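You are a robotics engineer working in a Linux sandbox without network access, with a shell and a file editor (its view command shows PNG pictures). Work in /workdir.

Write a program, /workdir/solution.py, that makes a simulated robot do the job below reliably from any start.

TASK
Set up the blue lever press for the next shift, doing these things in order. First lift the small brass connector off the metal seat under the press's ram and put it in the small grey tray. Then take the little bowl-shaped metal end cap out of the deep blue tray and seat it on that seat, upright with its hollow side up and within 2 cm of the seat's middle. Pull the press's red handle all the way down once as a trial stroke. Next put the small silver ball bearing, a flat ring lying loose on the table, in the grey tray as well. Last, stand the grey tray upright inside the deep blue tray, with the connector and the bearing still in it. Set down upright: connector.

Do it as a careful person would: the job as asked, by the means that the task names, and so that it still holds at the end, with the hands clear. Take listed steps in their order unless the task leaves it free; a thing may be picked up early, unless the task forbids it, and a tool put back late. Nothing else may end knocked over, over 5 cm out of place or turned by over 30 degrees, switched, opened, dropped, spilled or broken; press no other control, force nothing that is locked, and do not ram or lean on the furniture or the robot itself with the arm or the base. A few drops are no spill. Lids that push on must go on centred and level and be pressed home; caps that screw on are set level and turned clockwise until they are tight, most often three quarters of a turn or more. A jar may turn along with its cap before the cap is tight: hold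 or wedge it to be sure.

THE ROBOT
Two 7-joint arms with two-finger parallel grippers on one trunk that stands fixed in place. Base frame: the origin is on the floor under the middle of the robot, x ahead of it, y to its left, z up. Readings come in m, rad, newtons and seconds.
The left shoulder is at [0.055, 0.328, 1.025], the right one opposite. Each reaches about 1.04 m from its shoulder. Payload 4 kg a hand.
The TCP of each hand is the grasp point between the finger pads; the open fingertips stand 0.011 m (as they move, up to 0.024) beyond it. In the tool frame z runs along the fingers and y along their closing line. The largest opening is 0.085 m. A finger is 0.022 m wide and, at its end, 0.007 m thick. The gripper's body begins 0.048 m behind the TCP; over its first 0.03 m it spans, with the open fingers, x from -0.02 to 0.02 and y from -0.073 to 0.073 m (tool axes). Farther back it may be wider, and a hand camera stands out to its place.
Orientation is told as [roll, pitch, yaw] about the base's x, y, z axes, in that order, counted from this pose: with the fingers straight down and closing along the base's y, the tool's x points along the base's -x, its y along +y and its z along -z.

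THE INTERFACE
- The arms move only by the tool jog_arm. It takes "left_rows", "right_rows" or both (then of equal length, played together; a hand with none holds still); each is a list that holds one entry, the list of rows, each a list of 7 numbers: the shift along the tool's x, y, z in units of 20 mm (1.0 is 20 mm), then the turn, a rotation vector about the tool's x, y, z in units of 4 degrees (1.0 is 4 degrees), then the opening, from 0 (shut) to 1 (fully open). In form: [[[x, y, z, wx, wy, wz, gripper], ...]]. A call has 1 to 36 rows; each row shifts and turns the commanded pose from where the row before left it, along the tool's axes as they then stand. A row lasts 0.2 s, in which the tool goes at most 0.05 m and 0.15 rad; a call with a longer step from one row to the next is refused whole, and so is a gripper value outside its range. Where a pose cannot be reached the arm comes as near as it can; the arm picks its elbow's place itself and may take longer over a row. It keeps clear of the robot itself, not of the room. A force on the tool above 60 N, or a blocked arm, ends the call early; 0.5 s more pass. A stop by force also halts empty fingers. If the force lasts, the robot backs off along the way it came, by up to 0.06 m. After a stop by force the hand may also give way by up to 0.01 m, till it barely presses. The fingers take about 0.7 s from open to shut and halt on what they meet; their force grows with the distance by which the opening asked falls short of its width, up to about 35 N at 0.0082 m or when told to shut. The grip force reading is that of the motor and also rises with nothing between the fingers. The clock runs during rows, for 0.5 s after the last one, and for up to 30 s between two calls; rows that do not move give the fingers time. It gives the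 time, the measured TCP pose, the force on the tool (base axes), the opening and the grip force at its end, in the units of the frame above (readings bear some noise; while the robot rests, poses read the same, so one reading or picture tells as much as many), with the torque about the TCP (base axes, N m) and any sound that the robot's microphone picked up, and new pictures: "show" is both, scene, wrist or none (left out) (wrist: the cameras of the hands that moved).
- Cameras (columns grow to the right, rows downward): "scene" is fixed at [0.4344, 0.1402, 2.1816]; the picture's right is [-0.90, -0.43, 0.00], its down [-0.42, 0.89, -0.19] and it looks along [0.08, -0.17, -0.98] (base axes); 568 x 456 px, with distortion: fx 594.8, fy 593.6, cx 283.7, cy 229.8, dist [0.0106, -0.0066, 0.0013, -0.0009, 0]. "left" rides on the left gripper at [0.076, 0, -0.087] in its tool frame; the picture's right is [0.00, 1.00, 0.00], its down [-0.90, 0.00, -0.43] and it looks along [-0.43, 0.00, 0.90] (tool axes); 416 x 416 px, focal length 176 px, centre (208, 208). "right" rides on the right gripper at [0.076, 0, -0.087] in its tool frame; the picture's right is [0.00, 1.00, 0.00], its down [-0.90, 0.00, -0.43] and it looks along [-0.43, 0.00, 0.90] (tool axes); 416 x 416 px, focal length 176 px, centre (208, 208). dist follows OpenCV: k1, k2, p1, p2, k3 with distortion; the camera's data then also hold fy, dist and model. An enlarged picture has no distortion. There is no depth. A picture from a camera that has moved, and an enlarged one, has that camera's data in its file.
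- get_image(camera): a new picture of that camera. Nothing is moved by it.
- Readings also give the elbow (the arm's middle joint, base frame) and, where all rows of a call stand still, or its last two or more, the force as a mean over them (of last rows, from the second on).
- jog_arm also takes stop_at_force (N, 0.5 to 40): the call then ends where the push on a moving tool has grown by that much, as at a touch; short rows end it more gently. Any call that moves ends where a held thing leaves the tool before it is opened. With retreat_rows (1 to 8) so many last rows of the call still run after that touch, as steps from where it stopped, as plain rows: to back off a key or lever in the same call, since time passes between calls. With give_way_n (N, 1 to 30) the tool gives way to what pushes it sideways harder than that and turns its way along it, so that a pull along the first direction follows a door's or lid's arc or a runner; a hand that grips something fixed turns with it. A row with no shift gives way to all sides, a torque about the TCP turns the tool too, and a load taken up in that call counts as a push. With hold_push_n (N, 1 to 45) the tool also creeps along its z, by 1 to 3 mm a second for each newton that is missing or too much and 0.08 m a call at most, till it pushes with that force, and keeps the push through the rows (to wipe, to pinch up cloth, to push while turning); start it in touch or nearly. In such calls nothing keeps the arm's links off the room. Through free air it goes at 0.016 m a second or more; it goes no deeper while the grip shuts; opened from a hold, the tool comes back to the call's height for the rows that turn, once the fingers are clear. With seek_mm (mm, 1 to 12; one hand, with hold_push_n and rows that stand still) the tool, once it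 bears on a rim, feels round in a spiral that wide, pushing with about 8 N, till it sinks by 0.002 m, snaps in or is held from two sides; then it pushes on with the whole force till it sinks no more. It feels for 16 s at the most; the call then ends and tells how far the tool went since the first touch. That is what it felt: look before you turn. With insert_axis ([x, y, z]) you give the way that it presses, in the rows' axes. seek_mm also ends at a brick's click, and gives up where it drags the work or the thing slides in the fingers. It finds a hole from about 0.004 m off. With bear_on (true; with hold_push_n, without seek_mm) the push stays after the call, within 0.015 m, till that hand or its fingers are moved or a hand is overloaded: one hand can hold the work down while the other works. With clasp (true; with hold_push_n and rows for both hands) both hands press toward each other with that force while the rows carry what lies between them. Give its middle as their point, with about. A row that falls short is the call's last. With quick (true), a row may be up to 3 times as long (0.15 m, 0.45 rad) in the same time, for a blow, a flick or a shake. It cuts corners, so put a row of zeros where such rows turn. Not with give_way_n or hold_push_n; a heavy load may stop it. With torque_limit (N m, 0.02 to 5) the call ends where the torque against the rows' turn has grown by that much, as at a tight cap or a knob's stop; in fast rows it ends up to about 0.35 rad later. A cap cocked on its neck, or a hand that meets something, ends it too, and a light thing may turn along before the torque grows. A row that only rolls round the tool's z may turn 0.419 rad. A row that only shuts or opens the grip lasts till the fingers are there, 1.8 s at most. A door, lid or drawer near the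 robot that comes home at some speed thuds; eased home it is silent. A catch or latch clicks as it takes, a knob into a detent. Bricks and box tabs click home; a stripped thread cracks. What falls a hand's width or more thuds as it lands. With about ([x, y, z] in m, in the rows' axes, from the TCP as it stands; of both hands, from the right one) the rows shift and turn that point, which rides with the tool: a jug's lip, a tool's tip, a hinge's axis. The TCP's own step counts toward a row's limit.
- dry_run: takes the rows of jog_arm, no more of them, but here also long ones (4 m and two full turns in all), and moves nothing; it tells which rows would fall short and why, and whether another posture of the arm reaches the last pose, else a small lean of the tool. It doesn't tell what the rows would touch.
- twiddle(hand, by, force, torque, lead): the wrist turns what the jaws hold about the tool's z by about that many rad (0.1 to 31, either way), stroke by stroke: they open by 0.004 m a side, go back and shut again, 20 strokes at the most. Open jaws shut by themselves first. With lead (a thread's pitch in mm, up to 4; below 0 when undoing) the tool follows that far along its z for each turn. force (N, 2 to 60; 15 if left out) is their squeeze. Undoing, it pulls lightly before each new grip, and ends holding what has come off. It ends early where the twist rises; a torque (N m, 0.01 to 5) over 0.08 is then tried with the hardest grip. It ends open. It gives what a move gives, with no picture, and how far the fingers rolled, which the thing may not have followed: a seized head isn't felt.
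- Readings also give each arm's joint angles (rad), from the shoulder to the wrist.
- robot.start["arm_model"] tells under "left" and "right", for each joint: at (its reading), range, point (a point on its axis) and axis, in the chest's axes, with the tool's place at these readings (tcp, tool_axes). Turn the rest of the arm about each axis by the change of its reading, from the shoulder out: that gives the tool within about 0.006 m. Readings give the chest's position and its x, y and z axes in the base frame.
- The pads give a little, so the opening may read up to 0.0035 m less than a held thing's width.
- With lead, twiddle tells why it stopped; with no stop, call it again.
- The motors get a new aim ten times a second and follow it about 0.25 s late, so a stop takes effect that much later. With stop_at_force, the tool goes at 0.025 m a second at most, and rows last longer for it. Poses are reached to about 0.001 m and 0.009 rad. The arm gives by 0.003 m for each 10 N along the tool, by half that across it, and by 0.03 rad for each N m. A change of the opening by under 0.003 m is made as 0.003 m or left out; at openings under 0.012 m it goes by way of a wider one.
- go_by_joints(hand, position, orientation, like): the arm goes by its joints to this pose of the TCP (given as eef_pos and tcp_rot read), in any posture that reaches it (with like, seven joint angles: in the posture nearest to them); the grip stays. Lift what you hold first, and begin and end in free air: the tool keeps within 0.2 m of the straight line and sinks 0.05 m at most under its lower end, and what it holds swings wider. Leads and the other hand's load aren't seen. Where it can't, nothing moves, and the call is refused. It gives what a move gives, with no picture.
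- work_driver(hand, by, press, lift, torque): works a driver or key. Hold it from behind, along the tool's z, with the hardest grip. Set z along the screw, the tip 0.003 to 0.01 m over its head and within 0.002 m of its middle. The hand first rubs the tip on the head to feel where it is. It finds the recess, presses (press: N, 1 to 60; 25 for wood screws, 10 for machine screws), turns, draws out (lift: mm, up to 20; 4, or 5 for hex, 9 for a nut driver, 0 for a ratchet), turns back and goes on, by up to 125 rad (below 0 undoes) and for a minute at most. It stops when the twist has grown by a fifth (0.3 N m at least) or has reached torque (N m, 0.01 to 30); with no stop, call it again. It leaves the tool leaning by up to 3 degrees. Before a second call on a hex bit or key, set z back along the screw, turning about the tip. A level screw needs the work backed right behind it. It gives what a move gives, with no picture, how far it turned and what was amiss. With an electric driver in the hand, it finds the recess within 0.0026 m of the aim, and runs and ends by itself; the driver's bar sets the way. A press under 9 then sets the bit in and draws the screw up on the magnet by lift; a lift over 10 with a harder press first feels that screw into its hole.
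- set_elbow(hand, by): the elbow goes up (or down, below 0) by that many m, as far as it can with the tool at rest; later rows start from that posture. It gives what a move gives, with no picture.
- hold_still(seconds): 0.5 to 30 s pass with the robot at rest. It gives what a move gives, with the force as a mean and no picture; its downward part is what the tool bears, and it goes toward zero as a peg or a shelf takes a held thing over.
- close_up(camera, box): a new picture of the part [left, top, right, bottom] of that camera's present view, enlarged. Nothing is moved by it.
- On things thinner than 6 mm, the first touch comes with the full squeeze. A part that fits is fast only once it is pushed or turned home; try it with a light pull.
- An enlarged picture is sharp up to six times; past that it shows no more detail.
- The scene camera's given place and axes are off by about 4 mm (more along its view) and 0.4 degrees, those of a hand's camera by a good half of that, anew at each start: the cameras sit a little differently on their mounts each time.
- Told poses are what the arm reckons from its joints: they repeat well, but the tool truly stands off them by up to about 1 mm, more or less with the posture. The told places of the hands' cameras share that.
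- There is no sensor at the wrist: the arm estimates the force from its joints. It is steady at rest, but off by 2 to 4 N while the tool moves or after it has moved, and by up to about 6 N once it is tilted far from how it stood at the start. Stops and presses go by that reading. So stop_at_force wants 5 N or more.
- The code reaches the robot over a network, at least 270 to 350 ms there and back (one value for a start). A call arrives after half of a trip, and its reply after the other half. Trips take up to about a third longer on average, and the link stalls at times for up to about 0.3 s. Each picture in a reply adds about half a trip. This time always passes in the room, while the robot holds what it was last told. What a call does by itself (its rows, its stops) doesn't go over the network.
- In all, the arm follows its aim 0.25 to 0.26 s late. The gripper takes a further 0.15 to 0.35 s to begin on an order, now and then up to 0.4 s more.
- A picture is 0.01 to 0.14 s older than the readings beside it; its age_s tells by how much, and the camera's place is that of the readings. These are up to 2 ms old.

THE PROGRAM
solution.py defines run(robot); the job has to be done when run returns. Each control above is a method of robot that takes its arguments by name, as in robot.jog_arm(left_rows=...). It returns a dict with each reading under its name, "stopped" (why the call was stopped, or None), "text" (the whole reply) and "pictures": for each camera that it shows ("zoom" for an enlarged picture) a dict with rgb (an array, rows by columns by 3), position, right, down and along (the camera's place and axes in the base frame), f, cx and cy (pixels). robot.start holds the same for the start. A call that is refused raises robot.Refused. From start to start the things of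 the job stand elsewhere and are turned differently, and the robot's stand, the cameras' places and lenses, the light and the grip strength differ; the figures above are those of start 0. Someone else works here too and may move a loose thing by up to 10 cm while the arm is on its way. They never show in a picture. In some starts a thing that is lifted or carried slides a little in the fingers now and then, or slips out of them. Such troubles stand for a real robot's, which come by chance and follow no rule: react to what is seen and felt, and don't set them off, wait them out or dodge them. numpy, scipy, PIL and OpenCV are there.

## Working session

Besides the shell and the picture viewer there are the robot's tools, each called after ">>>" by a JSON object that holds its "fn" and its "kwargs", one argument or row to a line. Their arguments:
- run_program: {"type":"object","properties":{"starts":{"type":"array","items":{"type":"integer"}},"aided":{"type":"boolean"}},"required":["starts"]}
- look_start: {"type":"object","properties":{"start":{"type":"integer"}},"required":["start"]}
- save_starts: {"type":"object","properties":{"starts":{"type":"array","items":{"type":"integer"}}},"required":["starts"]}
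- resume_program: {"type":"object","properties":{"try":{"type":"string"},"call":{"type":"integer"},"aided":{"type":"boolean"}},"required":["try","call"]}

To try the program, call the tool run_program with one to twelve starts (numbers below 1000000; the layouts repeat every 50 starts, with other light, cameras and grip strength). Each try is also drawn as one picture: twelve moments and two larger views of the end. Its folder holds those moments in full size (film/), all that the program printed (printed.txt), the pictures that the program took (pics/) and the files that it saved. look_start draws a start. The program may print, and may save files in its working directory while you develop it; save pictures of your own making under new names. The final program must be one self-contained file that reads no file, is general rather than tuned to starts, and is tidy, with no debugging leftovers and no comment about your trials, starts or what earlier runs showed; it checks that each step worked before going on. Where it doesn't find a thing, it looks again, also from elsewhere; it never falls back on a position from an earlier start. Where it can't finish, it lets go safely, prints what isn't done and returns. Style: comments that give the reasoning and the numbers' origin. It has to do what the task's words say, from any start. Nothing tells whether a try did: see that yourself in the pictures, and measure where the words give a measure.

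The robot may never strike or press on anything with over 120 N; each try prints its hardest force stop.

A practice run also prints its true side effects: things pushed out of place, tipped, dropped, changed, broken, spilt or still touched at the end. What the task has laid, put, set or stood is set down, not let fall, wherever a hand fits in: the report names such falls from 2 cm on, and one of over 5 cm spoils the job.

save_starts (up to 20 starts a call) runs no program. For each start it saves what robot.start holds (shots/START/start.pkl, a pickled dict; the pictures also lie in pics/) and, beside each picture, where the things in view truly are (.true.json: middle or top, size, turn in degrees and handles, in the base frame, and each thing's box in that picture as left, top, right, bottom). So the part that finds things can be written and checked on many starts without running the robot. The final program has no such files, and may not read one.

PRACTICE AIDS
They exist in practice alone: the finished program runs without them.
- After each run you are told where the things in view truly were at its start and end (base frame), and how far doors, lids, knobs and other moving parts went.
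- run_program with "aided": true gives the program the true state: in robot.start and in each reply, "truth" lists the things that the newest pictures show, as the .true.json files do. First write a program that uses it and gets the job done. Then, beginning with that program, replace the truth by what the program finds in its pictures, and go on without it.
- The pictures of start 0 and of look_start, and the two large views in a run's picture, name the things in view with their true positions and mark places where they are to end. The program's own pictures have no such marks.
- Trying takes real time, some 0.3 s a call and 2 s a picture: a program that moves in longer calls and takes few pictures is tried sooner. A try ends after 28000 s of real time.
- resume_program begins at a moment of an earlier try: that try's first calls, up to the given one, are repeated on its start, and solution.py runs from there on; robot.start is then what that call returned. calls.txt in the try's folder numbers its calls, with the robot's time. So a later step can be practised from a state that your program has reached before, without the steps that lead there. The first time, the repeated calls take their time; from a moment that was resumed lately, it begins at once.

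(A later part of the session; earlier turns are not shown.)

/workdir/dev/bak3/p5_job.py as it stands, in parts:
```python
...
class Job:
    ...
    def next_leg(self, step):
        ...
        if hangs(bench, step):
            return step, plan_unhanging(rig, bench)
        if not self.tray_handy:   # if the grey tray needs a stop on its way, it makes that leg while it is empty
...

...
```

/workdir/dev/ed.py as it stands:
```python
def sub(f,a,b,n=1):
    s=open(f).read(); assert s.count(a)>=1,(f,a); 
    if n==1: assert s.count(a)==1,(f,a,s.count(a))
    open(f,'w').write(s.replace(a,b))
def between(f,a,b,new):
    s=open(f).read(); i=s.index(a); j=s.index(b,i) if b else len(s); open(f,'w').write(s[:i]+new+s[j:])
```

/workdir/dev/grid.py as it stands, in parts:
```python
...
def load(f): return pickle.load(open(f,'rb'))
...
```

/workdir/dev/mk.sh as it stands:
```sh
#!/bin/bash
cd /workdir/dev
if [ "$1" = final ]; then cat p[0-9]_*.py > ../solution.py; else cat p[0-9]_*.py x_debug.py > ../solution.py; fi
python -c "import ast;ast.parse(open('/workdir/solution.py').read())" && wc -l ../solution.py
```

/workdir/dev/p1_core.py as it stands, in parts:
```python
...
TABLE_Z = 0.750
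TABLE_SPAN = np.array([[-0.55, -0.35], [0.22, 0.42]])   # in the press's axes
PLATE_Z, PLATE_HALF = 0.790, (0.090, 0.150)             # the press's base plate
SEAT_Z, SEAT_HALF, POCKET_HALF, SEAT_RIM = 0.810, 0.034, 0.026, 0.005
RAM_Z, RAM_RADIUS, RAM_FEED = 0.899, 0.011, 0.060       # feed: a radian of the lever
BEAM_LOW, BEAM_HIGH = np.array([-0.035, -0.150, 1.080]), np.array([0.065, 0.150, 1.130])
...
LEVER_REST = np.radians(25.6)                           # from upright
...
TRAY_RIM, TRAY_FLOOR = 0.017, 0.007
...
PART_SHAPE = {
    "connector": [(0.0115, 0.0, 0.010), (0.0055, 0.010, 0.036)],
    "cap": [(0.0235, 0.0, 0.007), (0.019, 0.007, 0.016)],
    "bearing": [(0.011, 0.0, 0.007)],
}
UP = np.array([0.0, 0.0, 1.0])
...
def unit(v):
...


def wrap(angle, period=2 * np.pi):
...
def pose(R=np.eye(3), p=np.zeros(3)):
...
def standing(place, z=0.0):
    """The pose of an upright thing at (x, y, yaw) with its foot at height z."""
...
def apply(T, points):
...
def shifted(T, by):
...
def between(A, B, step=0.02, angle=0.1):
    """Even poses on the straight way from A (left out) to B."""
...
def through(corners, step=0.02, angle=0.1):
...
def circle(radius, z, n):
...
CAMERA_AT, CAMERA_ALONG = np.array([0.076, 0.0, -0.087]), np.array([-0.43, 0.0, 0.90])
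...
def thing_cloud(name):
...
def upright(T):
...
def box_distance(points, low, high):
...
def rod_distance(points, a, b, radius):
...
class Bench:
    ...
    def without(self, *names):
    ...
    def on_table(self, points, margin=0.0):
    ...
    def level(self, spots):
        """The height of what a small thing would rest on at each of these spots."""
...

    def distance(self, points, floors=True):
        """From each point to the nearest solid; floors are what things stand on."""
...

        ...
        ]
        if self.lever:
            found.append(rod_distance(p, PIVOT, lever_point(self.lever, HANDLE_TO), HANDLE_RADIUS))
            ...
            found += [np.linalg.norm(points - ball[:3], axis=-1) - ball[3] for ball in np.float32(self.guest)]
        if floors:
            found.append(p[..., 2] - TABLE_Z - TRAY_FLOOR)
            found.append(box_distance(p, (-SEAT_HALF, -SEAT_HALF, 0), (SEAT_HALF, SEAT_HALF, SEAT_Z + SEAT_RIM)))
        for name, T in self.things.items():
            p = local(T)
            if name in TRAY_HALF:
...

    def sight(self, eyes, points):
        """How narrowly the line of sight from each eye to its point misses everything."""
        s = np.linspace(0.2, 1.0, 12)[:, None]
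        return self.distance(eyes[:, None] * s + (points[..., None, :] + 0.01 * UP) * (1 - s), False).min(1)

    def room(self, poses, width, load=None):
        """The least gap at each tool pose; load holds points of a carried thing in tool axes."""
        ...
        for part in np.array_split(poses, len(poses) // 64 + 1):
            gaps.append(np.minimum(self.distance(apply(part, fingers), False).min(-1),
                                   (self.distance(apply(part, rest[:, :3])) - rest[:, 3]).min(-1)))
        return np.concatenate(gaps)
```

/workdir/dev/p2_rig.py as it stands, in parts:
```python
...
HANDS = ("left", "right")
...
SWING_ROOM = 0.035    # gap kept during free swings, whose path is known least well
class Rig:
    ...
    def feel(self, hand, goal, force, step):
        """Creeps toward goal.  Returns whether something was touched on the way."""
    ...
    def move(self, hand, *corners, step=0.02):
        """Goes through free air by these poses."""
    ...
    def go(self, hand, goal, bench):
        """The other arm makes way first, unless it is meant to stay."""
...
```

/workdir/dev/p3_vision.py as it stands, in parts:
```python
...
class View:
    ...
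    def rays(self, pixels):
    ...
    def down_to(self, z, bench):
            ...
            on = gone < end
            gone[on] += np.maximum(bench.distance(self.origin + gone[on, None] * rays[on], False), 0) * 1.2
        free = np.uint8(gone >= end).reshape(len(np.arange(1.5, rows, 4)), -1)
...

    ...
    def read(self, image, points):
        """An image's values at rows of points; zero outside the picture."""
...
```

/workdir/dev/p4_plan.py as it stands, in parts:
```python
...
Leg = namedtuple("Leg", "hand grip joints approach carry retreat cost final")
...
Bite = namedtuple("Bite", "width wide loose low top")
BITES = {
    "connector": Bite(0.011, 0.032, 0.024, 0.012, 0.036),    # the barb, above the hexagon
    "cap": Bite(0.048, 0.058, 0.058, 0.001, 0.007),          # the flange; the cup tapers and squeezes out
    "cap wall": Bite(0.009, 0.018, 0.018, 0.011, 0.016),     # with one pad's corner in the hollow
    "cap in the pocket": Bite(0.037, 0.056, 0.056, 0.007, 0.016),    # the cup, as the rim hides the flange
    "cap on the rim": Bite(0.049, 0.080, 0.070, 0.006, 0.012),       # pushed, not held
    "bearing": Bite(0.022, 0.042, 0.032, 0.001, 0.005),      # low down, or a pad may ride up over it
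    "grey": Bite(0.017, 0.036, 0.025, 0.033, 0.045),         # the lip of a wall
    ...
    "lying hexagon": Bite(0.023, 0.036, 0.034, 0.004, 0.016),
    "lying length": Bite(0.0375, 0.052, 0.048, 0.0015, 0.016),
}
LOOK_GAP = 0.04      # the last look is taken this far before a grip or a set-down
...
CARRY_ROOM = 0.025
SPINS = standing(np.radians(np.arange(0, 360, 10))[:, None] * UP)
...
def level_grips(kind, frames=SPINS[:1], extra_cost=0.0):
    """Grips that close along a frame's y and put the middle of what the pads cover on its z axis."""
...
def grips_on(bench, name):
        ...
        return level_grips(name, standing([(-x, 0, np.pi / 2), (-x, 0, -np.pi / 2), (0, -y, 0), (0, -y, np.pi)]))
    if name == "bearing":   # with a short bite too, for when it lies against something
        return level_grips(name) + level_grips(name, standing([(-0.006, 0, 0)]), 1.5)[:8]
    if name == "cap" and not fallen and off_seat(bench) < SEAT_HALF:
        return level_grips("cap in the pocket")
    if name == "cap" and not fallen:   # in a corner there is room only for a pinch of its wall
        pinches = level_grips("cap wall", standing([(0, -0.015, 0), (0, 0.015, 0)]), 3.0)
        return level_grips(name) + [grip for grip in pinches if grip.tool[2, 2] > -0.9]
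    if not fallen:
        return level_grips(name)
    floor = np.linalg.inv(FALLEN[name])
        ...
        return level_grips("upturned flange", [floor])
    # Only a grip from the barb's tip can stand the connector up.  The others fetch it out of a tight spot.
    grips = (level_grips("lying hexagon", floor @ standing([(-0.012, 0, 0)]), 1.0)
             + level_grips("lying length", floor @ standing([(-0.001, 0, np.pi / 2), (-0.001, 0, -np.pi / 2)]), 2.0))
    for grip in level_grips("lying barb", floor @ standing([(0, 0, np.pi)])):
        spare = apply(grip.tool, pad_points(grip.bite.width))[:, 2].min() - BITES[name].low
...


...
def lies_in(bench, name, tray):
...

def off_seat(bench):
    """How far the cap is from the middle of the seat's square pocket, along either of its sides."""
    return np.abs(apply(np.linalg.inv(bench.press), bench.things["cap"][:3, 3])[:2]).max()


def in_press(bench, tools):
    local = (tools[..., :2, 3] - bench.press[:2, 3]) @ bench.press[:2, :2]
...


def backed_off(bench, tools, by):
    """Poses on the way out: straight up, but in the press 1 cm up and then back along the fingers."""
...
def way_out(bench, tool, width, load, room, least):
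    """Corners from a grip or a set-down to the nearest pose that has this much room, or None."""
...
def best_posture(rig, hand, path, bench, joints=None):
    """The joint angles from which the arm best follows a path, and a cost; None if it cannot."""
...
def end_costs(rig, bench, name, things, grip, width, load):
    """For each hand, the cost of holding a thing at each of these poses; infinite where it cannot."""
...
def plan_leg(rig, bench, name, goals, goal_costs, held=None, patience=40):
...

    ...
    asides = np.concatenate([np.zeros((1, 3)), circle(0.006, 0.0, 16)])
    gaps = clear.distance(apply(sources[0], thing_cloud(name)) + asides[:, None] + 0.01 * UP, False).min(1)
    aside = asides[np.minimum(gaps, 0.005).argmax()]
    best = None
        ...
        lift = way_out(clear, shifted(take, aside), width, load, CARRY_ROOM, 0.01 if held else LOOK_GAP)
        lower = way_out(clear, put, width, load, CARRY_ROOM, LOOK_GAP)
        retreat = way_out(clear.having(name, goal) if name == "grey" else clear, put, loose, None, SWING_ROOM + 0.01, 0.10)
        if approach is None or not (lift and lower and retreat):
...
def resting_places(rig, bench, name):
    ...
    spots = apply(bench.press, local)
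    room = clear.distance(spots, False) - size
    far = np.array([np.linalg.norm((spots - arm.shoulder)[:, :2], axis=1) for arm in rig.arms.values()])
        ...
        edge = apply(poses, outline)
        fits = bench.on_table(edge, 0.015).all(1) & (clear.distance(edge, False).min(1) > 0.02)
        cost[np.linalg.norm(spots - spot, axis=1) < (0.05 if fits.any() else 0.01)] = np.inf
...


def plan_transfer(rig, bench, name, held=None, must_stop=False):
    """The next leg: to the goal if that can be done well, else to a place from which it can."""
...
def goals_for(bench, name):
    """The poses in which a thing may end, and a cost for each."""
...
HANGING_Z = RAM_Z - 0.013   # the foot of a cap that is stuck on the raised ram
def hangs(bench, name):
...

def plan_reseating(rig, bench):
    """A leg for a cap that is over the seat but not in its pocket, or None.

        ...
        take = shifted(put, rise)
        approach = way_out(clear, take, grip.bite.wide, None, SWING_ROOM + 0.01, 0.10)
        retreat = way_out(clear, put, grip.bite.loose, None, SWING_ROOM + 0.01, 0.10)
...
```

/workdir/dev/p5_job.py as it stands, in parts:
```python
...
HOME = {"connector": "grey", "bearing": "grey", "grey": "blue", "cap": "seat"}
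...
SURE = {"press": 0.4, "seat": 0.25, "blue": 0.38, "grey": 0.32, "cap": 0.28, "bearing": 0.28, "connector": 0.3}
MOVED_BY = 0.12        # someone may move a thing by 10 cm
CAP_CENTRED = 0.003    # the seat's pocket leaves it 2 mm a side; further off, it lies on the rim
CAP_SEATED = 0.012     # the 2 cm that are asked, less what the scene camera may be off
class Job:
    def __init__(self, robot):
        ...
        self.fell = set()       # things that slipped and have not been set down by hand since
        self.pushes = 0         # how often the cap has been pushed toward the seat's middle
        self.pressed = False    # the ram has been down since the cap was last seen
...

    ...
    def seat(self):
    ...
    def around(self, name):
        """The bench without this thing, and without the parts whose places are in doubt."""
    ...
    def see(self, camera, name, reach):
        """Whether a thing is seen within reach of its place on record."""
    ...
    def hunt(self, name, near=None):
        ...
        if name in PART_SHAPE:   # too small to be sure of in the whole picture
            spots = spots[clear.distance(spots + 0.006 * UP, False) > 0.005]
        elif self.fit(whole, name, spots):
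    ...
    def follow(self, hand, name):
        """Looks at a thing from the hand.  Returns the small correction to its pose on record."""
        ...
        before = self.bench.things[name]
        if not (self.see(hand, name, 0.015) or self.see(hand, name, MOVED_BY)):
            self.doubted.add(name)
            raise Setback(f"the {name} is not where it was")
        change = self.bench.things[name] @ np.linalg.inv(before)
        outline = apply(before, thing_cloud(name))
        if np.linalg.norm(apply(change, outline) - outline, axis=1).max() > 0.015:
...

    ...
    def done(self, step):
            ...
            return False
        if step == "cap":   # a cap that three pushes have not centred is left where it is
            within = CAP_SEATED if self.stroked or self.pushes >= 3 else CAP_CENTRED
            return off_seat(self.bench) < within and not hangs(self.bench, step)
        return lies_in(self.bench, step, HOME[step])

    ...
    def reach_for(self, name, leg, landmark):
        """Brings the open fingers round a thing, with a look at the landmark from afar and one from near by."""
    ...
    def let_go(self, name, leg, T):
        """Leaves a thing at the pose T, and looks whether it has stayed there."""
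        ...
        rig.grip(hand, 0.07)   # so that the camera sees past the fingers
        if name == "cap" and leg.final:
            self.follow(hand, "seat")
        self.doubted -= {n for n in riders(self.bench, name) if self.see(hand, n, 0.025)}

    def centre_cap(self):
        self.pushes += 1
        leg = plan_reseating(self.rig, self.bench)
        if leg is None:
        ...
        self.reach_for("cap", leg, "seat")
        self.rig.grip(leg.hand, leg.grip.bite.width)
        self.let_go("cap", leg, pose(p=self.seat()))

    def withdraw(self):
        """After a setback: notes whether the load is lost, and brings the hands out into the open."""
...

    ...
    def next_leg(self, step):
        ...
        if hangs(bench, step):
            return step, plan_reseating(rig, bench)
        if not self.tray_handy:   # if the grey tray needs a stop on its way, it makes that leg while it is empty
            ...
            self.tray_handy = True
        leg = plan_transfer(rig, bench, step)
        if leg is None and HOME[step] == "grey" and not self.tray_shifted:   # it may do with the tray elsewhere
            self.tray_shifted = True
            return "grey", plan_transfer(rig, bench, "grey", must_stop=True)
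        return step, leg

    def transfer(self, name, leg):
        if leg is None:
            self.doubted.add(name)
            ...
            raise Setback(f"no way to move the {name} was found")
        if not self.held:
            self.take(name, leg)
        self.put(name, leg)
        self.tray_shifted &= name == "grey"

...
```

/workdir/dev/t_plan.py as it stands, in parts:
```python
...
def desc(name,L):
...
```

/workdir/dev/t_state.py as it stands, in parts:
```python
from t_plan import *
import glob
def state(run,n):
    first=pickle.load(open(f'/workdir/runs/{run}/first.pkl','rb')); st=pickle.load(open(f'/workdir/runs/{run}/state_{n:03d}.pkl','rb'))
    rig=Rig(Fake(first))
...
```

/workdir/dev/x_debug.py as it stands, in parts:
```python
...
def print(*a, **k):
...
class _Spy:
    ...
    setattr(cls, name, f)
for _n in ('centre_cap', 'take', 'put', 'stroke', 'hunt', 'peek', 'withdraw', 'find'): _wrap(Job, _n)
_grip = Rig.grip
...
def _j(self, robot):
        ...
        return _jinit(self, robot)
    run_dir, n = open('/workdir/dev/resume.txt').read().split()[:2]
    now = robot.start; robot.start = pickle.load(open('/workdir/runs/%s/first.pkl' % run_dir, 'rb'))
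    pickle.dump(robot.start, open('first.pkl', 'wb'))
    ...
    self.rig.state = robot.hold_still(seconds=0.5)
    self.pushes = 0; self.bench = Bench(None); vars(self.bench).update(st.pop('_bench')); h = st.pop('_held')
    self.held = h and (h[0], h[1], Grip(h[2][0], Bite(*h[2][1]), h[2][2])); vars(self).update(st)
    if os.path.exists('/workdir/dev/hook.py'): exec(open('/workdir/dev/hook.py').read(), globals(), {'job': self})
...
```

```bash
cd /workdir/dev && grep -n "distance(.*False" p*.py | cut -c1-200; cat > /tmp/e2.py <<'EOF'
from ed import *
between('p1_core.py','    def distance(self, points, floors=True):','        if self.lever:','''    def distance(self, points, floor=0.0):
        """From each point to the nearest solid.

        What is no higher than floor is stood on, and has to be approached: the table is
        then left out, and the plate and the seat count as 5 mm lower than they are.
        """
        def local(T):
            return (points - np.float32(T[:3, 3])) @ np.float32(T[:3, :3])

        def block(half, z, rim):
            lowered = np.where(floor > z - 0.002, rim + 0.005, 0.0)[..., None] * UP
            return box_distance(p + np.float32(lowered), (-half[0], -half[1], 0), (*half, z + rim))

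        points = np.float32(points)
        p = local(self.press)
        mirrored = np.stack([p[..., 0], np.abs(p[..., 1]), p[..., 2]], -1)
        ram_z = RAM_Z - RAM_FEED * ((self.lever or LEVER_REST) - LEVER_REST)
        found = [
            np.where(floor > TABLE_Z - 0.002, np.float32(np.inf), p[..., 2] - TABLE_Z - TRAY_FLOOR),
            block(PLATE_HALF, PLATE_Z, 0.0),
            block((SEAT_HALF, SEAT_HALF), SEAT_Z, SEAT_RIM),
            box_distance(p, BEAM_LOW, BEAM_HIGH + 0.012 * UP),                 # with its nuts
            box_distance(p, (-0.012, -0.057, 1.1), (0.075, 0.027, 1.215)),     # head and ram's top
            rod_distance(mirrored, (0.015, 0.12, PLATE_Z), (0.015, 0.12, 1.1), 0.013),
            rod_distance(p, (0, 0, ram_z + RAM_RADIUS / 2), (0, 0, 1.1), RAM_RADIUS),
            TABLE_SPAN[1, 0] - p[..., 0],                                      # conveyor and its posts
        ]
''')
between('p1_core.py','        if floors:\n','        for name, T in self.things.items():\n            p = local(T)','')
sub('p1_core.py','(1 - s), False).min(1)','(1 - s), TABLE_Z).min(1)')
sub('p1_core.py','''            gaps.append(np.minimum(self.distance(apply(part, fingers), False).min(-1),
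''','''            points = apply(part, fingers)
            gaps.append(np.minimum(self.distance(points, points[..., 2].min(-1, keepdims=True)).min(-1),
''')
sub('p3_vision.py','gone[on, None] * rays[on], False)','gone[on, None] * rays[on], z - 0.005)')
sub('p4_plan.py','''    gaps = clear.distance(apply(sources[0], thing_cloud(name)) + asides[:, None] + 0.01 * UP, False).min(1)
''','''    gaps = clear.gap(apply(sources[0], thing_cloud(name)) + asides[:, None] + 0.01 * UP)
''')
sub('p4_plan.py','clear.distance(spots, False) - size','clear.distance(spots, TABLE_Z) - size')
sub('p4_plan.py','(clear.distance(edge, False).min(1) > 0.02)','(clear.gap(edge) > 0.02)')
sub('p5_job.py','clear.distance(spots + 0.006 * UP, False) > 0.005','clear.distance(spots + 0.006 * UP, spots[:, 2]) > 0.005')
sub('p1_core.py','''            points = apply(part, fingers)
            gaps.append(np.minimum(self.distance(points, points[..., 2].min(-1, keepdims=True)).min(-1),
''','''            gaps.append(np.minimum(self.gap(apply(part, fingers)),
''')
sub('p1_core.py','''    def sight(self, eyes, points):''','''    def gap(self, clouds):
        """For each cloud of points: how near it comes to anything but the floor under it."""
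        return self.distance(clouds, clouds[..., 2].min(-1, keepdims=True)).min(-1)

    def sight(self, eyes, points):''')
between('p1_core.py','        s = np.linspace(0.2, 1.0, 12)','    def room(','''        s = np.linspace(0.2, 1.0, 12)[:, None]
        return self.gap(eyes[:, None] * s + (points[..., None, :] + 0.01 * UP) * (1 - s))

''')

# bites and grips
between('p4_plan.py','    "cap wall": Bite','    "bearing": Bite','''    "cap on the seat": Bite(0.038, 0.080, 0.070, 0.007, 0.016),   # the cup, as the rim hides the flange
''')
sub('p4_plan.py','''    "lying length": Bite(0.0375, 0.052, 0.048, 0.0015, 0.016),
''','''    "fingertip": Bite(0.0, 0.0, 0.0, 0.002, 0.003),          # shut, just over a thing's top
''')
between('p4_plan.py','    if name == "bearing":   # with a short','    if not fallen:\n        return level_grips(name)','''    if name == "cap" and not fallen and off_seat(bench) < SEAT_HALF:
        return level_grips("cap on the seat")
''')
sub('p4_plan.py','''    # Only a grip from the barb's tip can stand the connector up.  The others fetch it out of a tight spot.
    grips = (level_grips("lying hexagon", floor @ standing([(-0.012, 0, 0)]), 1.0)
             + level_grips("lying length", floor @ standing([(-0.001, 0, np.pi / 2), (-0.001, 0, -np.pi / 2)]), 2.0))
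''','''    # Only a grip from the barb's tip can stand the connector up.  The other fetches it out of a tray.
    grips = level_grips("lying hexagon", floor @ standing([(-0.012, 0, 0)]), 1.0)
''')
between('p4_plan.py','def plan_reseating',None,'''def plan_short_leg(rig, clear, name, grips, goals, goal_costs, shift):
    """A leg whose carry is just this shift, ending at one of the goal poses; or None."""
    options = []
    for grip in grips:
        take, put = (end_costs(rig, clear, name, shifted(goals, by), grip, grip.bite.wide, None) for by in (-shift, 0))
        options += [(cost, hand, grip, goal @ grip.tool) for hand in HANDS
                    for cost, goal in zip(grip.cost + goal_costs + take[hand] + put[hand], goals) if np.isfinite(cost)]
    for cost, hand, grip, put in sorted(options, key=lambda option: option[0])[:60]:
        take = shifted(put, -shift)
        approach = way_out(clear, take, max(grip.bite.wide, 0.05), None, SWING_ROOM + 0.01, 0.10, grip.bite.wide)
        retreat = way_out(clear, put, grip.bite.loose, None, SWING_ROOM + 0.01, 0.10)
        if approach and retreat:
            approach = [*approach[::-1], take]
            posture = best_posture(rig, hand, through([*approach, put, *retreat], 0.04, 0.15), clear)
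            if posture:
                return Leg(hand, grip, posture[0], approach, [put], retreat, cost, False)
    return None


def plan_unhanging(rig, bench):
    """A leg that draws the cap down off the ram, backs off for a look, and puts it on the seat."""
    fall = (SEAT_Z - HANGING_Z) * UP
    leg = plan_short_leg(rig, bench.without("cap"), "cap", level_grips("cap"), *goals_for(bench, "cap"), fall)
    if leg is None:
        return None
    put = leg.carry[-1]
    carry = [shifted(put, -0.7 * fall), backed_off(bench, put, 2 * LOOK_GAP), backed_off(bench, put, 0.01), put]
    return leg._replace(carry=carry, final=True)


def plan_centring(rig, bench):
    """Jaws that close about the seat's middle, as nearly as they can along the way that the cap has to go."""
    seats = goals_for(bench, "cap")[0]
    askew = np.abs(seats[:, :2, 0] @ unit((bench.things["cap"] - bench.press)[:2, 3]))
    return plan_short_leg(rig, bench.without("cap"), "cap", level_grips("cap on the seat"), seats, 3 * askew, 0 * UP)


def wall_gap(bench, name):
    return bench.without(name).gap(apply(bench.things[name], thing_cloud(name)) + 0.02 * UP)


def plan_drag(rig, bench, name):
    """A leg in which the shut fingertips bear on a part's top and draw it away from the walls round it."""
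    clear, T = bench.without(name), bench.things[name]
    outline = apply(T, thing_cloud(name))
    # The hexagon's middle is the only place where a lying connector can be pressed on.
    top = np.array([*apply(T, 0.005 * UP)[:2], outline[:, 2].max()])
    ways = circle(1.0, 0.0, 24)
    gaps = np.array([clear.gap(outline + far * ways[:, None] + 0.015 * UP) for far in (0.008, 0.016, 0.03)])
    stays_up = (clear.level((top + 0.045 * ways)[:, :2]) == clear.level(top[None, :2])) & clear.on_table(top + 0.1 * ways)
    way = ways[(gaps.sum(0) + stays_up).argmax()]
    # Pressed on too near its leading edge, the part would tip.
    leads = np.array([0.0, 0.003, 0.006])
    goals = (pose(bench.press[:3, :3], top + np.outer(0.03 + leads, way))[:, None] @ SPINS).reshape(-1, 4, 4)
    return plan_short_leg(rig, clear, name, level_grips("fingertip"), goals, np.repeat(200 * leads, len(SPINS)), 0.03 * way)
''')
sub('p4_plan.py',"approach = way_out(clear, take, max(grip.bite.wide, 0.05), None, SWING_ROOM + 0.01, 0.10, grip.bite.wide)","approach = way_out(clear, take, grip.bite.wide, None, SWING_ROOM + 0.01, 0.10)")
sub('p4_plan.py','''        lower = way_out(clear, put, width, load, CARRY_ROOM, LOOK_GAP)
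''','''        # From nearer by, the cap in the hand would hide half of the seat.
        lower = way_out(clear, put, width, load, CARRY_ROOM, LOOK_GAP * (1 + in_press(bench, put)[0]))
''')

# job
sub('p5_job.py','''        if not (self.see(hand, name, 0.015) or self.see(hand, name, MOVED_BY)):
''','''        if not (self.see(hand, name, 0.015) or self.see(hand, name, MOVED_BY)):
            eye = apply(self.rig.tool(hand), CAMERA_AT)
            if name in PART_SHAPE and self.around(name).sight(eye[None], before[:3, 3])[0] < 0.005:
                return np.eye(4)   # a wall is in the way, so the last look has to do
''')
between('p5_job.py','        if step == "cap":   # a cap that three','        return lies_in(self.bench, step, HOME','''        if step == "cap":   # a cap that three pushes have not centred is left where it is
            within = CAP_SEATED if self.stroked or self.pushes >= 3 else CAP_CENTRED
            return off_seat(self.bench) < within and not hangs(self.bench, step)
''')
between('p4_plan.py','def off_seat(bench):','def in_press','''def off_seat(bench):
    return np.linalg.norm((bench.things["cap"] - bench.press)[:2, 3])


''')
sub('p5_job.py',"CAP_CENTRED = 0.003    # the seat's pocket leaves it 2 mm a side; further off, it lies on the rim","CAP_CENTRED = 0.0018   # from 2 mm off it may lie on the pocket's rim, or stop the ram short")
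sub('p5_job.py','return step, plan_reseating(rig, bench)','return step, plan_unhanging(rig, bench)')
sub('p5_job.py','''        if name == "cap" and leg.final:
            self.follow(hand, "seat")
        self.doubted -=''','''        if name == "cap" and off_seat(self.bench) < SEAT_HALF:
            self.follow(hand, "seat")
        self.doubted -=''')
sub('p5_job.py','leg = plan_reseating(self.rig, self.bench)','leg = plan_centring(self.rig, self.bench)')
sub('p5_job.py','self.rig.grip(leg.hand, leg.grip.bite.width)','self.rig.grip(leg.hand, leg.grip.bite.width + 0.001)')
sub('p5_job.py','''    def withdraw(self):''','''    def drag(self, name, leg):
        rig, hand, shift = self.rig, leg.hand, (leg.carry[-1] - leg.approach[-1])[:3, 3]
        self.drags[name] += 1
        tool = self.reach_for(name, leg, name)
        self.doubted.add(name)
        rig.feel(hand, shifted(tool, -0.012 * UP), 6, 0.001)
        # The arm gives by 0.3 mm a newton, so 1.5 mm more keeps up a push of about 5 N.
        rig.move(hand, shifted(rig.aim[hand], -0.0015 * UP))
        rig.feel(hand, shifted(rig.aim[hand], shift), 25, 0.003)
        self.let_go(name, leg, shifted(self.bench.things[name], shift))

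    def withdraw(self):''')
sub('p5_job.py','''        self.pushes = 0 ''','''        self.drags = Counter()  # how often each part has been drawn away from a wall
        self.pushes = 0 ''')
sub('p5_job.py','''        leg = plan_transfer(rig, bench, step)
        if leg is None and HOME''','''        leg = plan_transfer(rig, bench, step)
        if step in PART_SHAPE and (leg is None or leg.cost > CRAMPED) and self.drags[step] < 3:
            # An upright connector stands tall enough to be gripped anywhere, and would only tip.
            low = step != "connector" or not upright(bench.things[step])
            drag = low and wall_gap(bench, step) < 0.015 and plan_drag(rig, bench, step)
            if drag:
                return step, drag
        if leg is None and HOME''')
sub('p5_job.py','''        if not self.held:
            self.take(name, leg)
        self.put(name, leg)
''','''        if leg.grip.bite is BITES["fingertip"]:
            return self.drag(name, leg)
        if not self.held:
            self.take(name, leg)
        self.put(name, leg)
''')
sub('p5_job.py','MOVED_BY = 0.12 ','CRAMPED = 7.5          # the cost of a leg above which a part is first drawn into the open\nMOVED_BY = 0.12 ')
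sub('x_debug.py',"for _n in ('centre_cap',","for _n in ('drag', 'centre_cap',")
sub('x_debug.py',"self.pushes = 0;","self.pushes = 0; self.drags = Counter();")
EOF
PYTHONPATH=. python /tmp/e2.py && ./mk.sh && cat > t_drag.py <<'EOF'
from t_state import *
for run,n,name in (('022_start17',170,'bearing'),('022_start17',240,'bearing'),('022_start29',82,'connector'),('022_start29',118,'connector'),('022_start13',123,'connector')):
    ns=sorted(int(f[-7:-4]) for f in glob.glob(f'/workdir/runs/{run}/state_*.pkl')); n=min(k for k in ns if k>=n)
    rig,B=state(run,n); t0=time.time()
    L=plan_transfer(rig,B,name); t1=time.time(); D=plan_drag(rig,B,name)
    print(run,n,'gap %.4f'%wall_gap(B,name),desc(name,L),'%.0fs'%(t1-t0),'| drag',desc(name,D),D and ((D.carry[-1]-D.approach[-1])[:3,3],B.without(name).room(D.approach[-1][None],0.0)),'%.0fs'%(time.time()-t1),flush=True)
EOF
python t_drag.py
```

```text
p1_core.py:416:        return self.distance(eyes[:, None] * s + (points[..., None, :] + 0.01 * UP) * (1 - s), False).min(1)
p1_core.py:425:            gaps.append(np.minimum(self.distance(apply(part, fingers), False).min(-1),
p3_vision.py:72:            gone[on] += np.maximum(bench.distance(self.origin + gone[on, None] * rays[on], False), 0) * 1.2
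p4_plan.py:214:    gaps = clear.distance(apply(sources[0], thing_cloud(name)) + asides[:, None] + 0.01 * UP, False).min(1)
p4_plan.py:245:    room = clear.distance(spots, False) - size
p4_plan.py:257:        fits = bench.on_table(edge, 0.015).all(1) & (clear.distance(edge, False).min(1) > 0.02)
p5_job.py:104:            spots = spots[clear.distance(spots + 0.006 * UP, False) > 0.005]
2081 ../solution.py
022_start17 187 gap 0.0066 bear* w22 l55u c9.8 3s | drag bear* w0 l60u c1.9 (array([-0.024,  0.018,  0.   ]), array([0.005])) 0s
022_start17 240 gap 0.0017 bearing NONE 2s | drag bear* w0 l60u c2.8 (array([-0.024,  0.018,  0.   ]), array([0.003])) 0s
022_start29 82 gap 0.0365 conn w11 l10u c0.3 1s | drag conn* w0 l10u c0.1 (array([-0.018, -0.024,  0.   ]), array([0.028])) 1s
022_start29 118 gap -0.0106 connector NONE 3s | drag conn* w0 l10u c1.1 (array([ 0.004, -0.03 ,  0.   ]), array([0.007])) 1s
022_start13 147 gap 0.0911 conn w11 l10u c0.4 2s | drag conn* w0 l10u c0.1 (array([0.018, 0.024, 0.   ]), array([0.07])) 1s
```

```bash
cd /workdir/dev && python - <<'EOF'
from ed import *
sub('p4_plan.py','thing_cloud(name)) + 0.02 * UP)','thing_cloud(name)) + 0.015 * UP)')
sub('x_debug.py',"""    run_dir, n = open('/workdir/dev/resume.txt').read().split()[:2]
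""","""    def _far(line):
        calls = open('/workdir/runs/%s/calls.txt' % line[0]).read()
        aim = pickle.load(open('/workdir/runs/%s/state_%03d.pkl' % (line[0], int(line[1])), 'rb'))['_rig']['aim']
        return sum(np.linalg.norm(aim[h][:3, 3] - robot.start[h + '_eef_pos']) for h in HANDS) + 1e-3 * abs(float(line[2]) - robot.start['t'])
    run_dir, n = min((l.split() for l in open('/workdir/dev/resume.txt') if l.strip()), key=_far)[:2]
    print('resumed', run_dir, n)
""")
sub('x_debug.py',"h[2][2])); vars(self).update(st)","h[2][2])); vars(self).update(st); self.tray_shifted = False")
EOF
./mk.sh; ls ../runs/022_start17/state* ../runs/022_start29/state* ../runs/022_start16/state* ../runs/022_start28/state* | tr '\n' ' '; grep -n "^ *240\b\|^ *118\b" ../runs/022_start17/calls.txt ../runs/022_start29/calls.txt | cut -c1-160; head -5 ../runs/022_start29/calls.txt | cut -c1-160; grep "^#12[0-9]\|^#13[0-9]" ../runs/022_start16/dbg.txt
```

```text
2086 ../solution.py
../runs/022_start16/state_002.pkl ../runs/022_start16/state_052.pkl ../runs/022_start16/state_072.pkl ../runs/022_start16/state_093.pkl ../runs/022_start16/state_125.pkl ../runs/022_start16/state_161.pkl ../runs/022_start16/state_190.pkl ../runs/022_start16/state_217.pkl ../runs/022_start16/state_219.pkl ../runs/022_start17/state_002.pkl ../runs/022_start17/state_041.pkl ../runs/022_start17/state_052.pkl ../runs/022_start17/state_077.pkl ../runs/022_start17/state_101.pkl ../runs/022_start17/state_126.pkl ../runs/022_start17/state_166.pkl ../runs/022_start17/state_187.pkl ../runs/022_start17/state_208.pkl ../runs/022_start17/state_240.pkl ../runs/022_start17/state_241.pkl ../runs/022_start17/state_242.pkl ../runs/022_start17/state_243.pkl ../runs/022_start17/state_244.pkl ../runs/022_start28/state_002.pkl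 ../runs/022_start28/state_054.pkl ../runs/022_start28/state_081.pkl ../runs/022_start28/state_106.pkl ../runs/022_start28/state_136.pkl ../runs/022_start28/state_186.pkl ../runs/022_start28/state_212.pkl ../runs/022_start28/state_242.pkl ../runs/022_start28/state_269.pkl ../runs/022_start28/state_272.pkl ../runs/022_start29/state_002.pkl ../runs/022_start29/state_056.pkl ../runs/022_start29/state_082.pkl ../runs/022_start29/state_111.pkl ../runs/022_start29/state_117.pkl ../runs/022_start29/state_118.pkl ../runs/022_start29/state_119.pkl ../runs/022_start29/state_120.pkl ../runs/022_start17/calls.txt:118:118 274.6 s close_up
../runs/022_start17/calls.txt:240:240 566.1 s close_up
../runs/022_start29/calls.txt:118:118 267.5 s close_up
1 0.2 s close_up
2 0.7 s close_up
3 3.4 s go_by_joints
4 6.0 s go_by_joints
5 8.5 s go_by_joints
#125 t272 [637s] stroke 
```

```bash
cd /workdir && printf '022_start17 240 566\n022_start29 118 267\n022_start16 125 273\n' > dev/resume.txt
```

```text
(no output)
```

>>> {"fn": "resume_program", "kwargs": {
  "try": "022_start17",
  "call": 240,
  "aided": true
}}

```text
start 17: the program ran to its end; ended at 756 s after 84 calls; force stops 0; side effects: none; picture: runs/023_start17/film.png
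truly, at the start (base frame, m): hose connector middle [0.82, -0.212, 0.828], turned -45.0 degrees; ball bearing tray inside top [0.839, 0.264, 0.757], turned -36.0 degrees; end cap middle [0.417, -0.006, 0.765], turned -109.0 degrees; lever press nest top [0.82, -0.212, 0.81], turned -135.0 degrees; lever press handle middle [0.776, -0.224, 1.313], turned to -0.0 degrees (shut 0.0, open 80.0); ball bearing middle [0.762, -0.122, 0.753], turned 44.0 degrees; ball bearing tray middle [0.839, 0.264, 0.772], turned -36.0 degrees; end cap tray inside top [0.444, -0.016, 0.757], turned -107.0 degrees
truly, at the end (base frame, m): hose connector middle [0.691, 0.212, 0.775], turned -46.0 degrees; ball bearing tray inside top [0.691, 0.211, 0.757], turned -45.0 degrees; end cap middle [0.82, -0.212, 0.818], turned 142.0 degrees; lever press nest top [0.82, -0.212, 0.81], turned -135.0 degrees; lever press handle middle [0.776, -0.224, 1.313], turned to -0.0 degrees (shut 0.0, open 80.0); ball bearing middle [0.766, -0.124, 0.753], turned 47.0 degrees; ball bearing tray middle [0.691, 0.211, 0.772], turned -45.0 degrees; end cap tray inside top [0.444, -0.016, 0.757], turned -107.0 degrees
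truly, parts that move: lever press handle turns from 0 (shut) to 80 (open) degrees: -0 at the start, -0 to 76.3 on the way, -0 at the end; lever press ram slides from 0 (shut) to 80 (open) mm: -0 at the start, -0 to 76.3 on the way, 0 at the end
the bearing is not where it was; looking again
the bearing is not where it was; looking again
the grip on the bearing is too cramped; looking again
no way to move the connector was found; looking again
no way to move the bearing was found; looking again
no way to move the bearing was found; looking again
no way to move the bearing was found; looking again
no way to move the bearing was found; looking again
no way to move the bearing was found; looking again
no way to move the bearing was found; looking again
Not done, or not confirmed: the bearing is in the grey tray; the grey tray stands in the blue one
END #324 t756 [1441s]
```

>>> {"fn": "resume_program", "kwargs": {
  "try": "022_start29",
  "call": 118,
  "aided": true
}}

```text
start 29: the program ran to its end; ended at 643 s after 183 calls; force stops 0; side effects: none; picture: runs/024_start29/film.png
truly, at the start (base frame, m): hose connector middle [0.881, -0.216, 0.828], turned 146.0 degrees; ball bearing tray inside top [0.891, 0.215, 0.757], turned 78.0 degrees; end cap middle [0.5, -0.151, 0.765], turned -21.0 degrees; lever press nest top [0.891, -0.212, 0.81], turned -135.0 degrees; lever press handle middle [0.846, -0.224, 1.313], turned to -0.0 degrees (shut 0.0, open 80.0); ball bearing middle [0.815, 0.083, 0.753], turned 43.0 degrees; ball bearing tray middle [0.891, 0.215, 0.772], turned 78.0 degrees; end cap tray inside top [0.511, -0.124, 0.757], turned -18.0 degrees; end cap tray middle [0.511, -0.124, 0.805], turned -18.0 degrees
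truly, at the end (base frame, m): hose connector middle [0.554, -0.132, 0.782], turned 101.0 degrees; ball bearing tray inside top [0.532, -0.133, 0.764], turned -18.0 degrees; end cap middle [0.891, -0.212, 0.818], turned 18.0 degrees; lever press nest top [0.891, -0.212, 0.81], turned -135.0 degrees; lever press handle middle [0.846, -0.224, 1.313], turned to -0.0 degrees (shut 0.0, open 80.0); ball bearing middle [0.547, -0.162, 0.767], turned -28.0 degrees; ball bearing tray middle [0.532, -0.133, 0.779], turned -18.0 degrees; end cap tray inside top [0.511, -0.124, 0.757], turned -18.0 degrees
truly, parts that move: lever press handle turns from 0 (shut) to 80 (open) degrees: -0 at the start, -0 to 76.5 on the way, -0 at the end; lever press ram slides from 0 (shut) to 80 (open) mm: -0 at the start, -0 to 76.5 on the way, 0 at the end
The press is set up.
END #301 t640 [1419s]
```

>>> {"fn": "resume_program", "kwargs": {
  "try": "022_start16",
  "call": 125,
  "aided": true
}}

```text
start 16: the program ran to its end; ended at 587 s after 159 calls; force stops 0; side effects: none; picture: runs/025_start16/film.png
truly, at the start (base frame, m): hose connector middle [0.82, -0.212, 0.828], turned -45.0 degrees; ball bearing tray inside top [0.724, 0.091, 0.757], turned 100.0 degrees; end cap middle [0.312, -0.08, 0.765], turned -80.0 degrees; lever press nest top [0.82, -0.212, 0.81], turned -135.0 degrees; lever press handle middle [0.776, -0.224, 1.313], turned to -0.0 degrees (shut 0.0, open 80.0); ball bearing middle [0.62, -0.132, 0.753], turned -24.0 degrees; ball bearing tray middle [0.724, 0.091, 0.772], turned 100.0 degrees; end cap tray inside top [0.34, -0.076, 0.757], turned -78.0 degrees; end cap tray middle [0.34, -0.076, 0.805], turned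 -78.0 degrees
truly, at the end (base frame, m): hose connector middle [0.362, -0.097, 0.782], turned -16.0 degrees; ball bearing tray inside top [0.341, -0.099, 0.764], turned 102.0 degrees; end cap middle [0.822, -0.213, 0.821], turned -126.0 degrees; lever press nest top [0.82, -0.212, 0.81], turned -135.0 degrees; lever press handle middle [0.776, -0.224, 1.313], turned to -0.0 degrees (shut 0.0, open 80.0); ball bearing middle [0.315, -0.082, 0.767], turned 3.0 degrees; ball bearing tray middle [0.341, -0.099, 0.779], turned 102.0 degrees; end cap tray inside top [0.34, -0.076, 0.757], turned -78.0 degrees
truly, parts that move: lever press handle turns from 0 (shut) to 80 (open) degrees: -0 at the start, -0 to 73.9 on the way, -0 at the end; lever press ram slides from 0 (shut) to 80 (open) mm: -0 at the start, -0 to 73.9 on the way, 0 at the end
The press is set up.
END #284 t583 [1495s]
```

```bash
cd /workdir && cut -c1-165 runs/023_start17/dbg.txt | head -70; echo =====; sed -n '1,/take cap/p' runs/024_start29/dbg.txt | cut -c1-165 | head -50; echo =====;  sed -n '1,/stroke/p' runs/025_start16/dbg.txt | cut -c1-165
```

```text
resumed 022_start17 240
#241 t568 [1002s] find bearing
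   #242 t568 see bearing   scenez s0.73 v1.00 [ 0.7645 -0.1218  0.75  ] err  -1.5   2.2 dz 0
#242 t568 [1006s] drag bearing w0 left lean 60u cost 2.8 final False
   #250 t590 see bearing   leftz  s0.75 v0.96 [ 0.7658 -0.1227  0.75  ] err  -0.2   1.3 dz 0
   #251 shut: 0.0000 [-0.9  0.9  0.9]
   #253 t595 see bearing   leftz  s0.06 v0.12 [ 0.7455 -0.1415  0.75  ] err -20.5 -17.5 dz 0
   #253 t595 see bearing   leftz  s0.08 v0.40 [ 0.7928 -0.1189  0.79  ] err  26.8   5.1 dz 40
   #254 t595 see bearing   leftz  s0.05 v0.04 [ 0.7528 -0.0878  0.75  ] err -13.2  36.2 dz 0
   #254 t595 see bearing   leftz  s0.16 v0.48 [ 0.8352 -0.1928  0.81  ] err  69.2 -68.8 dz 60
the bearing is not where it was; looking again
#254 t595 [1070s] withdraw 
#256 t600 [1078s] find bearing
   #257 t600 see bearing   scenez s0.00 v0.00 [ 0.7238 -0.1497  0.75  ] err -42.2 -25.7 dz 0
   #257 t600 see bearing   scenez s0.00 v0.00 [ 0.7434 -0.1616  0.79  ] err -22.6 -37.6 dz 40
#257 t600 [1080s] hunt bearing
   #267 t620 see bearing   scenez s0.73 v1.00 [ 0.7646 -0.1219  0.75  ] err  -1.4   2.1 dz 0
   #267 t620 see bearing   scenez s0.23 v0.42 [ 0.8069 -0.2365  0.79  ] err  40.9 -112.5 dz 40
   #268 t620 see bearing   scenez s0.72 v1.00 [ 0.7644 -0.1217  0.75  ] err  -1.6   2.3 dz 0
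#268 t620 [1130s] drag bearing w0 left lean 60u cost 2.8 final False
   #274 t638 see bearing   leftz  s0.75 v0.96 [ 0.7659 -0.1223  0.75  ] err  -0.1   1.7 dz 0
   #275 shut: 0.0000 [-0.9  0.7  1.9]
   #277 t644 see bearing   leftz  s0.06 v0.10 [ 0.7439 -0.1432  0.75  ] err -22.1 -19.2 dz 0
   #277 t644 see bearing   leftz  s0.07 v0.44 [ 0.7873 -0.1201  0.79  ] err  21.3   3.9 dz 40
   #278 t644 see bearing   leftz  s0.03 v0.02 [ 0.7532 -0.0861  0.75  ] err -12.8  37.9 dz 0
   #278 t644 see bearing   leftz  s0.20 v0.48 [ 0.8448 -0.2024  0.81  ] err  78.8 -78.4 dz 60
the bearing is not where it was; looking again
#278 t644 [1178s] withdraw 
#280 t649 [1185s] find bearing
   #281 t649 see bearing   scenez s0.00 v0.00 [ 0.7238 -0.1494  0.75  ] err -42.2 -25.4 dz 0
   #281 t649 see bearing   scenez s0.00 v0.00 [ 0.7435 -0.1612  0.79  ] err -22.5 -37.2 dz 40
#281 t649 [1187s] hunt bearing
   #286 t662 see bearing   scenez s0.73 v1.00 [ 0.7646 -0.1219  0.75  ] err  -1.4   2.1 dz 0
   #286 t662 see bearing   scenez s0.23 v0.42 [ 0.8069 -0.2365  0.79  ] err  40.9 -112.5 dz 40
   #287 t662 see bearing   scenez s0.72 v1.00 [ 0.7645 -0.1218  0.75  ] err  -1.5   2.2 dz 0
#287 t662 [1222s] drag bearing w0 left lean 60u cost 2.8 final False
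   #293 t679 see bearing   leftz  s0.75 v0.96 [ 0.7662 -0.1226  0.75  ] err   0.2   1.4 dz 0
the grip on the bearing is too cramped; looking again
#293 t679 [1256s] withdraw 
#293 t679 [1260s] take grey w17 left lean 20d cost 5.3 final False
   #299 t696 see grey      leftz  s0.56 v0.94 [0.7193 0.1579 0.75  ] err  -1.7   0.9 yaw -0.3 dz 0
   #302 t701 see grey      leftz  s0.53 v0.80 [0.7198 0.1577 0.75  ] err  -1.2   0.7 yaw -0.3 dz 0
   #303 t704 jog_arm left [0.6618, 0.2064, 0.8182] F [-0.4, -0.7, 1.0] op 0.0361 
   #304 t706 jog_arm left [0.6614, 0.2069, 0.8079] F [0.2, 0.3, -0.9] op 0.0361 
   #305 shut: 0.0168 [-0.7 -0.8 -0.5]
#306 t709 [1320s] put grey w17 left lean 20d cost 5.3 final False
   #310 t716 jog_arm left [0.6318, 0.2625, 0.8182] F [0.6, 0.2, -2.8] op 0.0168 
   #311 t719 jog_arm left [0.6324, 0.2612, 0.8085] F [0.6, -1.1, 0.4] op 0.0168 stopped in row 9 (left hand): the force on the tool changed by as much as was asked; 
   #315 t725 see grey      leftz  s0.56 v0.96 [0.6892 0.2124 0.75  ] err  -1.8   1.4 yaw 0.2 dz 0
   #316 t725 see connector leftz  s0.43 v1.00 [0.6898 0.2125 0.757 ] err  -1.2   0.5 dz 0
   #316 t725 see connector leftz  s0.45 v1.00 [0.6804 0.2104 0.7695] err -10.6  -1.6 (fallen model) dz 12
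no way to move the connector was found; looking again
#316 t725 [1368s] withdraw 
#316 t725 [1368s] find connector
   #317 t725 see connector scenez s0.40 v0.33 [0.6912 0.2131 0.757 ] err   0.2   1.1 dz 0
no way to move the bearing was found; looking again
#317 t725 [1384s] withdraw 
#317 t725 [1384s] find bearing
   #318 t725 see bearing   scenez s0.73 v1.00 [ 0.7644 -0.1217  0.75  ] err  -1.6   2.3 dz 0
no way to move the bearing was found; looking again
#318 t725 [1392s] withdraw 
#318 t725 [1392s] find bearing
   #319 t725 see bearing   scenez s0.72 v1.00 [ 0.7645 -0.1217  0.75  ] err  -1.5   2.3 dz 0
no way to move the bearing was found; looking again
#319 t725 [1401s] withdraw 
#319 t725 [1401s] find bearing
   #320 t725 see bearing   scenez s0.72 v1.00 [ 0.7645 -0.1217  0.75  ] err  -1.5   2.3 dz 0
no way to move the bearing was found; looking again
#320 t725 [1409s] withdraw 
#320 t725 [1409s] find bearing
=====
resumed 022_start29 118
#119 t267 [542s] find connector
#120 t267 [544s] hunt connector
   #122 t267 see connector scenez s0.41 v1.00 [0.606  0.1558 0.757 ] err   0.0   1.8 dz 0
   #122 t267 see connector scenez s0.26 v1.00 [0.6004 0.1538 0.7695] err  -5.6  -0.2 (fallen model) dz 12
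   #123 t267 see connector scenez s0.41 v1.00 [0.606  0.1557 0.757 ] err   0.0   1.7 dz 0
#123 t267 [553s] take cap w48 right lean 20u cost 5.3 final False
=====
resumed 022_start16 125
#126 t275 [565s] centre_cap 
   #133 t284 see seat      rightz s0.60 v0.73 [ 0.82   -0.2149  0.    ] err   0.0  -2.9
   #136 t289 see seat      rightz s0.60 v0.79 [ 0.8198 -0.2144  0.    ] err  -0.2  -2.4
   #137 t293 jog_arm right [0.811, -0.2093, 0.8493] F [-2.5, 1.3, 0.5] op 0.08 
   #138 t294 jog_arm right [0.8107, -0.2093, 0.8396] F [-1.4, -0.1, 1.5] op 0.08 
   #143 t301 see seat      rightz s0.61 v0.83 [ 0.8205 -0.2156  0.    ] err   0.5  -3.6
   #144 t301 see cap       rightz s0.38 v1.00 [ 0.8234 -0.2178  0.81  ] err  -0.6  -2.8 TILT 8 dz 0
   #144 t301 see cap       rightz s0.50 v1.00 [ 0.8226 -0.2174  0.826 ] err  -1.4  -2.4 TILT 8 (fallen model) dz 16
#144 t301 [645s] centre_cap 
   #152 t314 see seat      rightz s0.52 v0.74 [ 0.8205 -0.2154  0.    ] err   0.5  -3.4
   #155 t319 see seat      rightz s0.58 v0.73 [ 0.8197 -0.2143  0.    ] err  -0.3  -2.3
   #156 t322 jog_arm right [0.8096, -0.2132, 0.8492] F [-0.5, -0.4, 1.3] op 0.0803 
   #157 t324 jog_arm right [0.8092, -0.214, 0.8393] F [0.4, -0.8, 1.5] op 0.0803 
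   #162 t332 see seat      rightz s0.55 v0.81 [ 0.8206 -0.2153  0.    ] err   0.6  -3.3
   #163 t332 see cap       rightz s0.36 v1.00 [ 0.8238 -0.2141  0.81  ] err   0.8  -2.1 TILT 7 dz 0
#163 t332 [728s] centre_cap 
   #171 t344 see seat      rightz s0.61 v0.74 [ 0.8198 -0.2148  0.    ] err  -0.2  -2.8
   #174 t349 see seat      rightz s0.61 v0.78 [ 0.8194 -0.2141  0.    ] err  -0.6  -2.1
   #175 t352 jog_arm right [0.8114, -0.2076, 0.8491] F [-0.6, -1.0, 0.3] op 0.0803 
   #176 t354 jog_arm right [0.8112, -0.2076, 0.8388] F [-0.2, -0.5, -0.3] op 0.0803 
   #181 t361 see seat      rightz s0.64 v0.81 [ 0.8203 -0.2153  0.    ] err   0.3  -3.3
   #182 t361 see cap       rightz s0.37 v1.00 [ 0.823  -0.2152  0.81  ] err  -0.0  -2.2 TILT 7 dz 0
#182 t361 [807s] stroke 
```

```bash
cd /workdir/dev && python - <<'EOF'
from t_state import *
rig,B=state('022_start16',125)
print(apply(np.linalg.inv(B.press),B.things['cap'][:3,3]))
seats=goals_for(B,'cap')[0]; clear=B.without('cap')
for g in level_grips('cap on the seat'):
    c=end_costs(rig,clear,'cap',seats,g,0.08,None)
    for h in HANDS:
        if np.isfinite(c[h]).any(): print('%2.0f%s'%(np.degrees(np.arccos(-g.tool[2,2])),'u' if g.tool[2,0]>0 else 'd'),h,'%.1f'%g.cost,' '.join('%d:%.1f'%(wrap(10*i,360),x) for i,x in enumerate(c[h]) if np.isfinite(x)))
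L=plan_centring(rig,B); print(desc('c',L), np.linalg.inv(B.press)[:3,:3]@L.carry[-1][:3,2])
EOF
```

```text
[0.003 0.002 0.81 ]
40d right 2.3 0:1.2 10:0.9 20:0.7 30:0.7 40:0.7 50:1.4 60:1.1 -10:1.6
45d left 2.9 10:1.0
45d right 2.9 0:0.4 10:0.0 20:0.0 30:0.0 40:0.0 50:1.6 -10:0.9
50d left 3.4 0:0.8 10:0.8 20:0.8 -10:1.0
50d right 3.4 0:0.3 10:0.0 20:0.0 30:0.0 40:0.0 50:1.5 -10:0.8
50u left 0.5 0:2.1 10:2.1 20:2.2 -10:2.3
50u right 0.5 0:1.7 10:1.3 20:1.3 30:1.3 40:1.3 50:1.5 -10:2.2
55d left 4.0 0:0.6 10:0.6 20:0.6 30:0.8 -10:0.8
55d right 4.0 0:0.3 10:0.0 20:0.0 30:0.0 40:0.0 50:1.5 -10:0.8
55u left 0.6 0:0.6 10:0.6 20:0.6 30:0.8 -10:0.8
55u right 0.6 0:0.3 10:0.0 20:0.0 30:0.0 40:0.0 50:1.5 -10:0.8
60d left 4.5 0:0.5 10:0.4 20:0.5 30:0.7 -20:0.9 -10:0.6
60d right 4.5 0:0.2 10:0.0 20:0.0 30:0.0 40:0.2 50:1.6 -10:0.8
60u left 0.6 0:0.5 10:0.4 20:0.5 30:0.7 -20:0.9 -10:0.6
60u right 0.6 0:0.2 10:0.0 20:0.0 30:0.0 40:0.0 50:1.6 -10:0.8
65d left 5.0 0:0.3 10:0.3 20:0.4 30:1.4 -20:0.8 -10:0.5
65d right 5.0 0:0.2 10:0.0 20:0.0 30:0.8 -10:0.8
65u left 0.7 0:0.3 10:0.3 20:0.4 30:0.6 40:0.9 -20:0.8 -10:0.5
65u right 0.7 0:0.2 10:0.0 20:0.0 30:0.0 40:0.0 50:1.6 -10:0.8
c* w38 r55u c3.2 [ 0.807  0.142 -0.574]
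```

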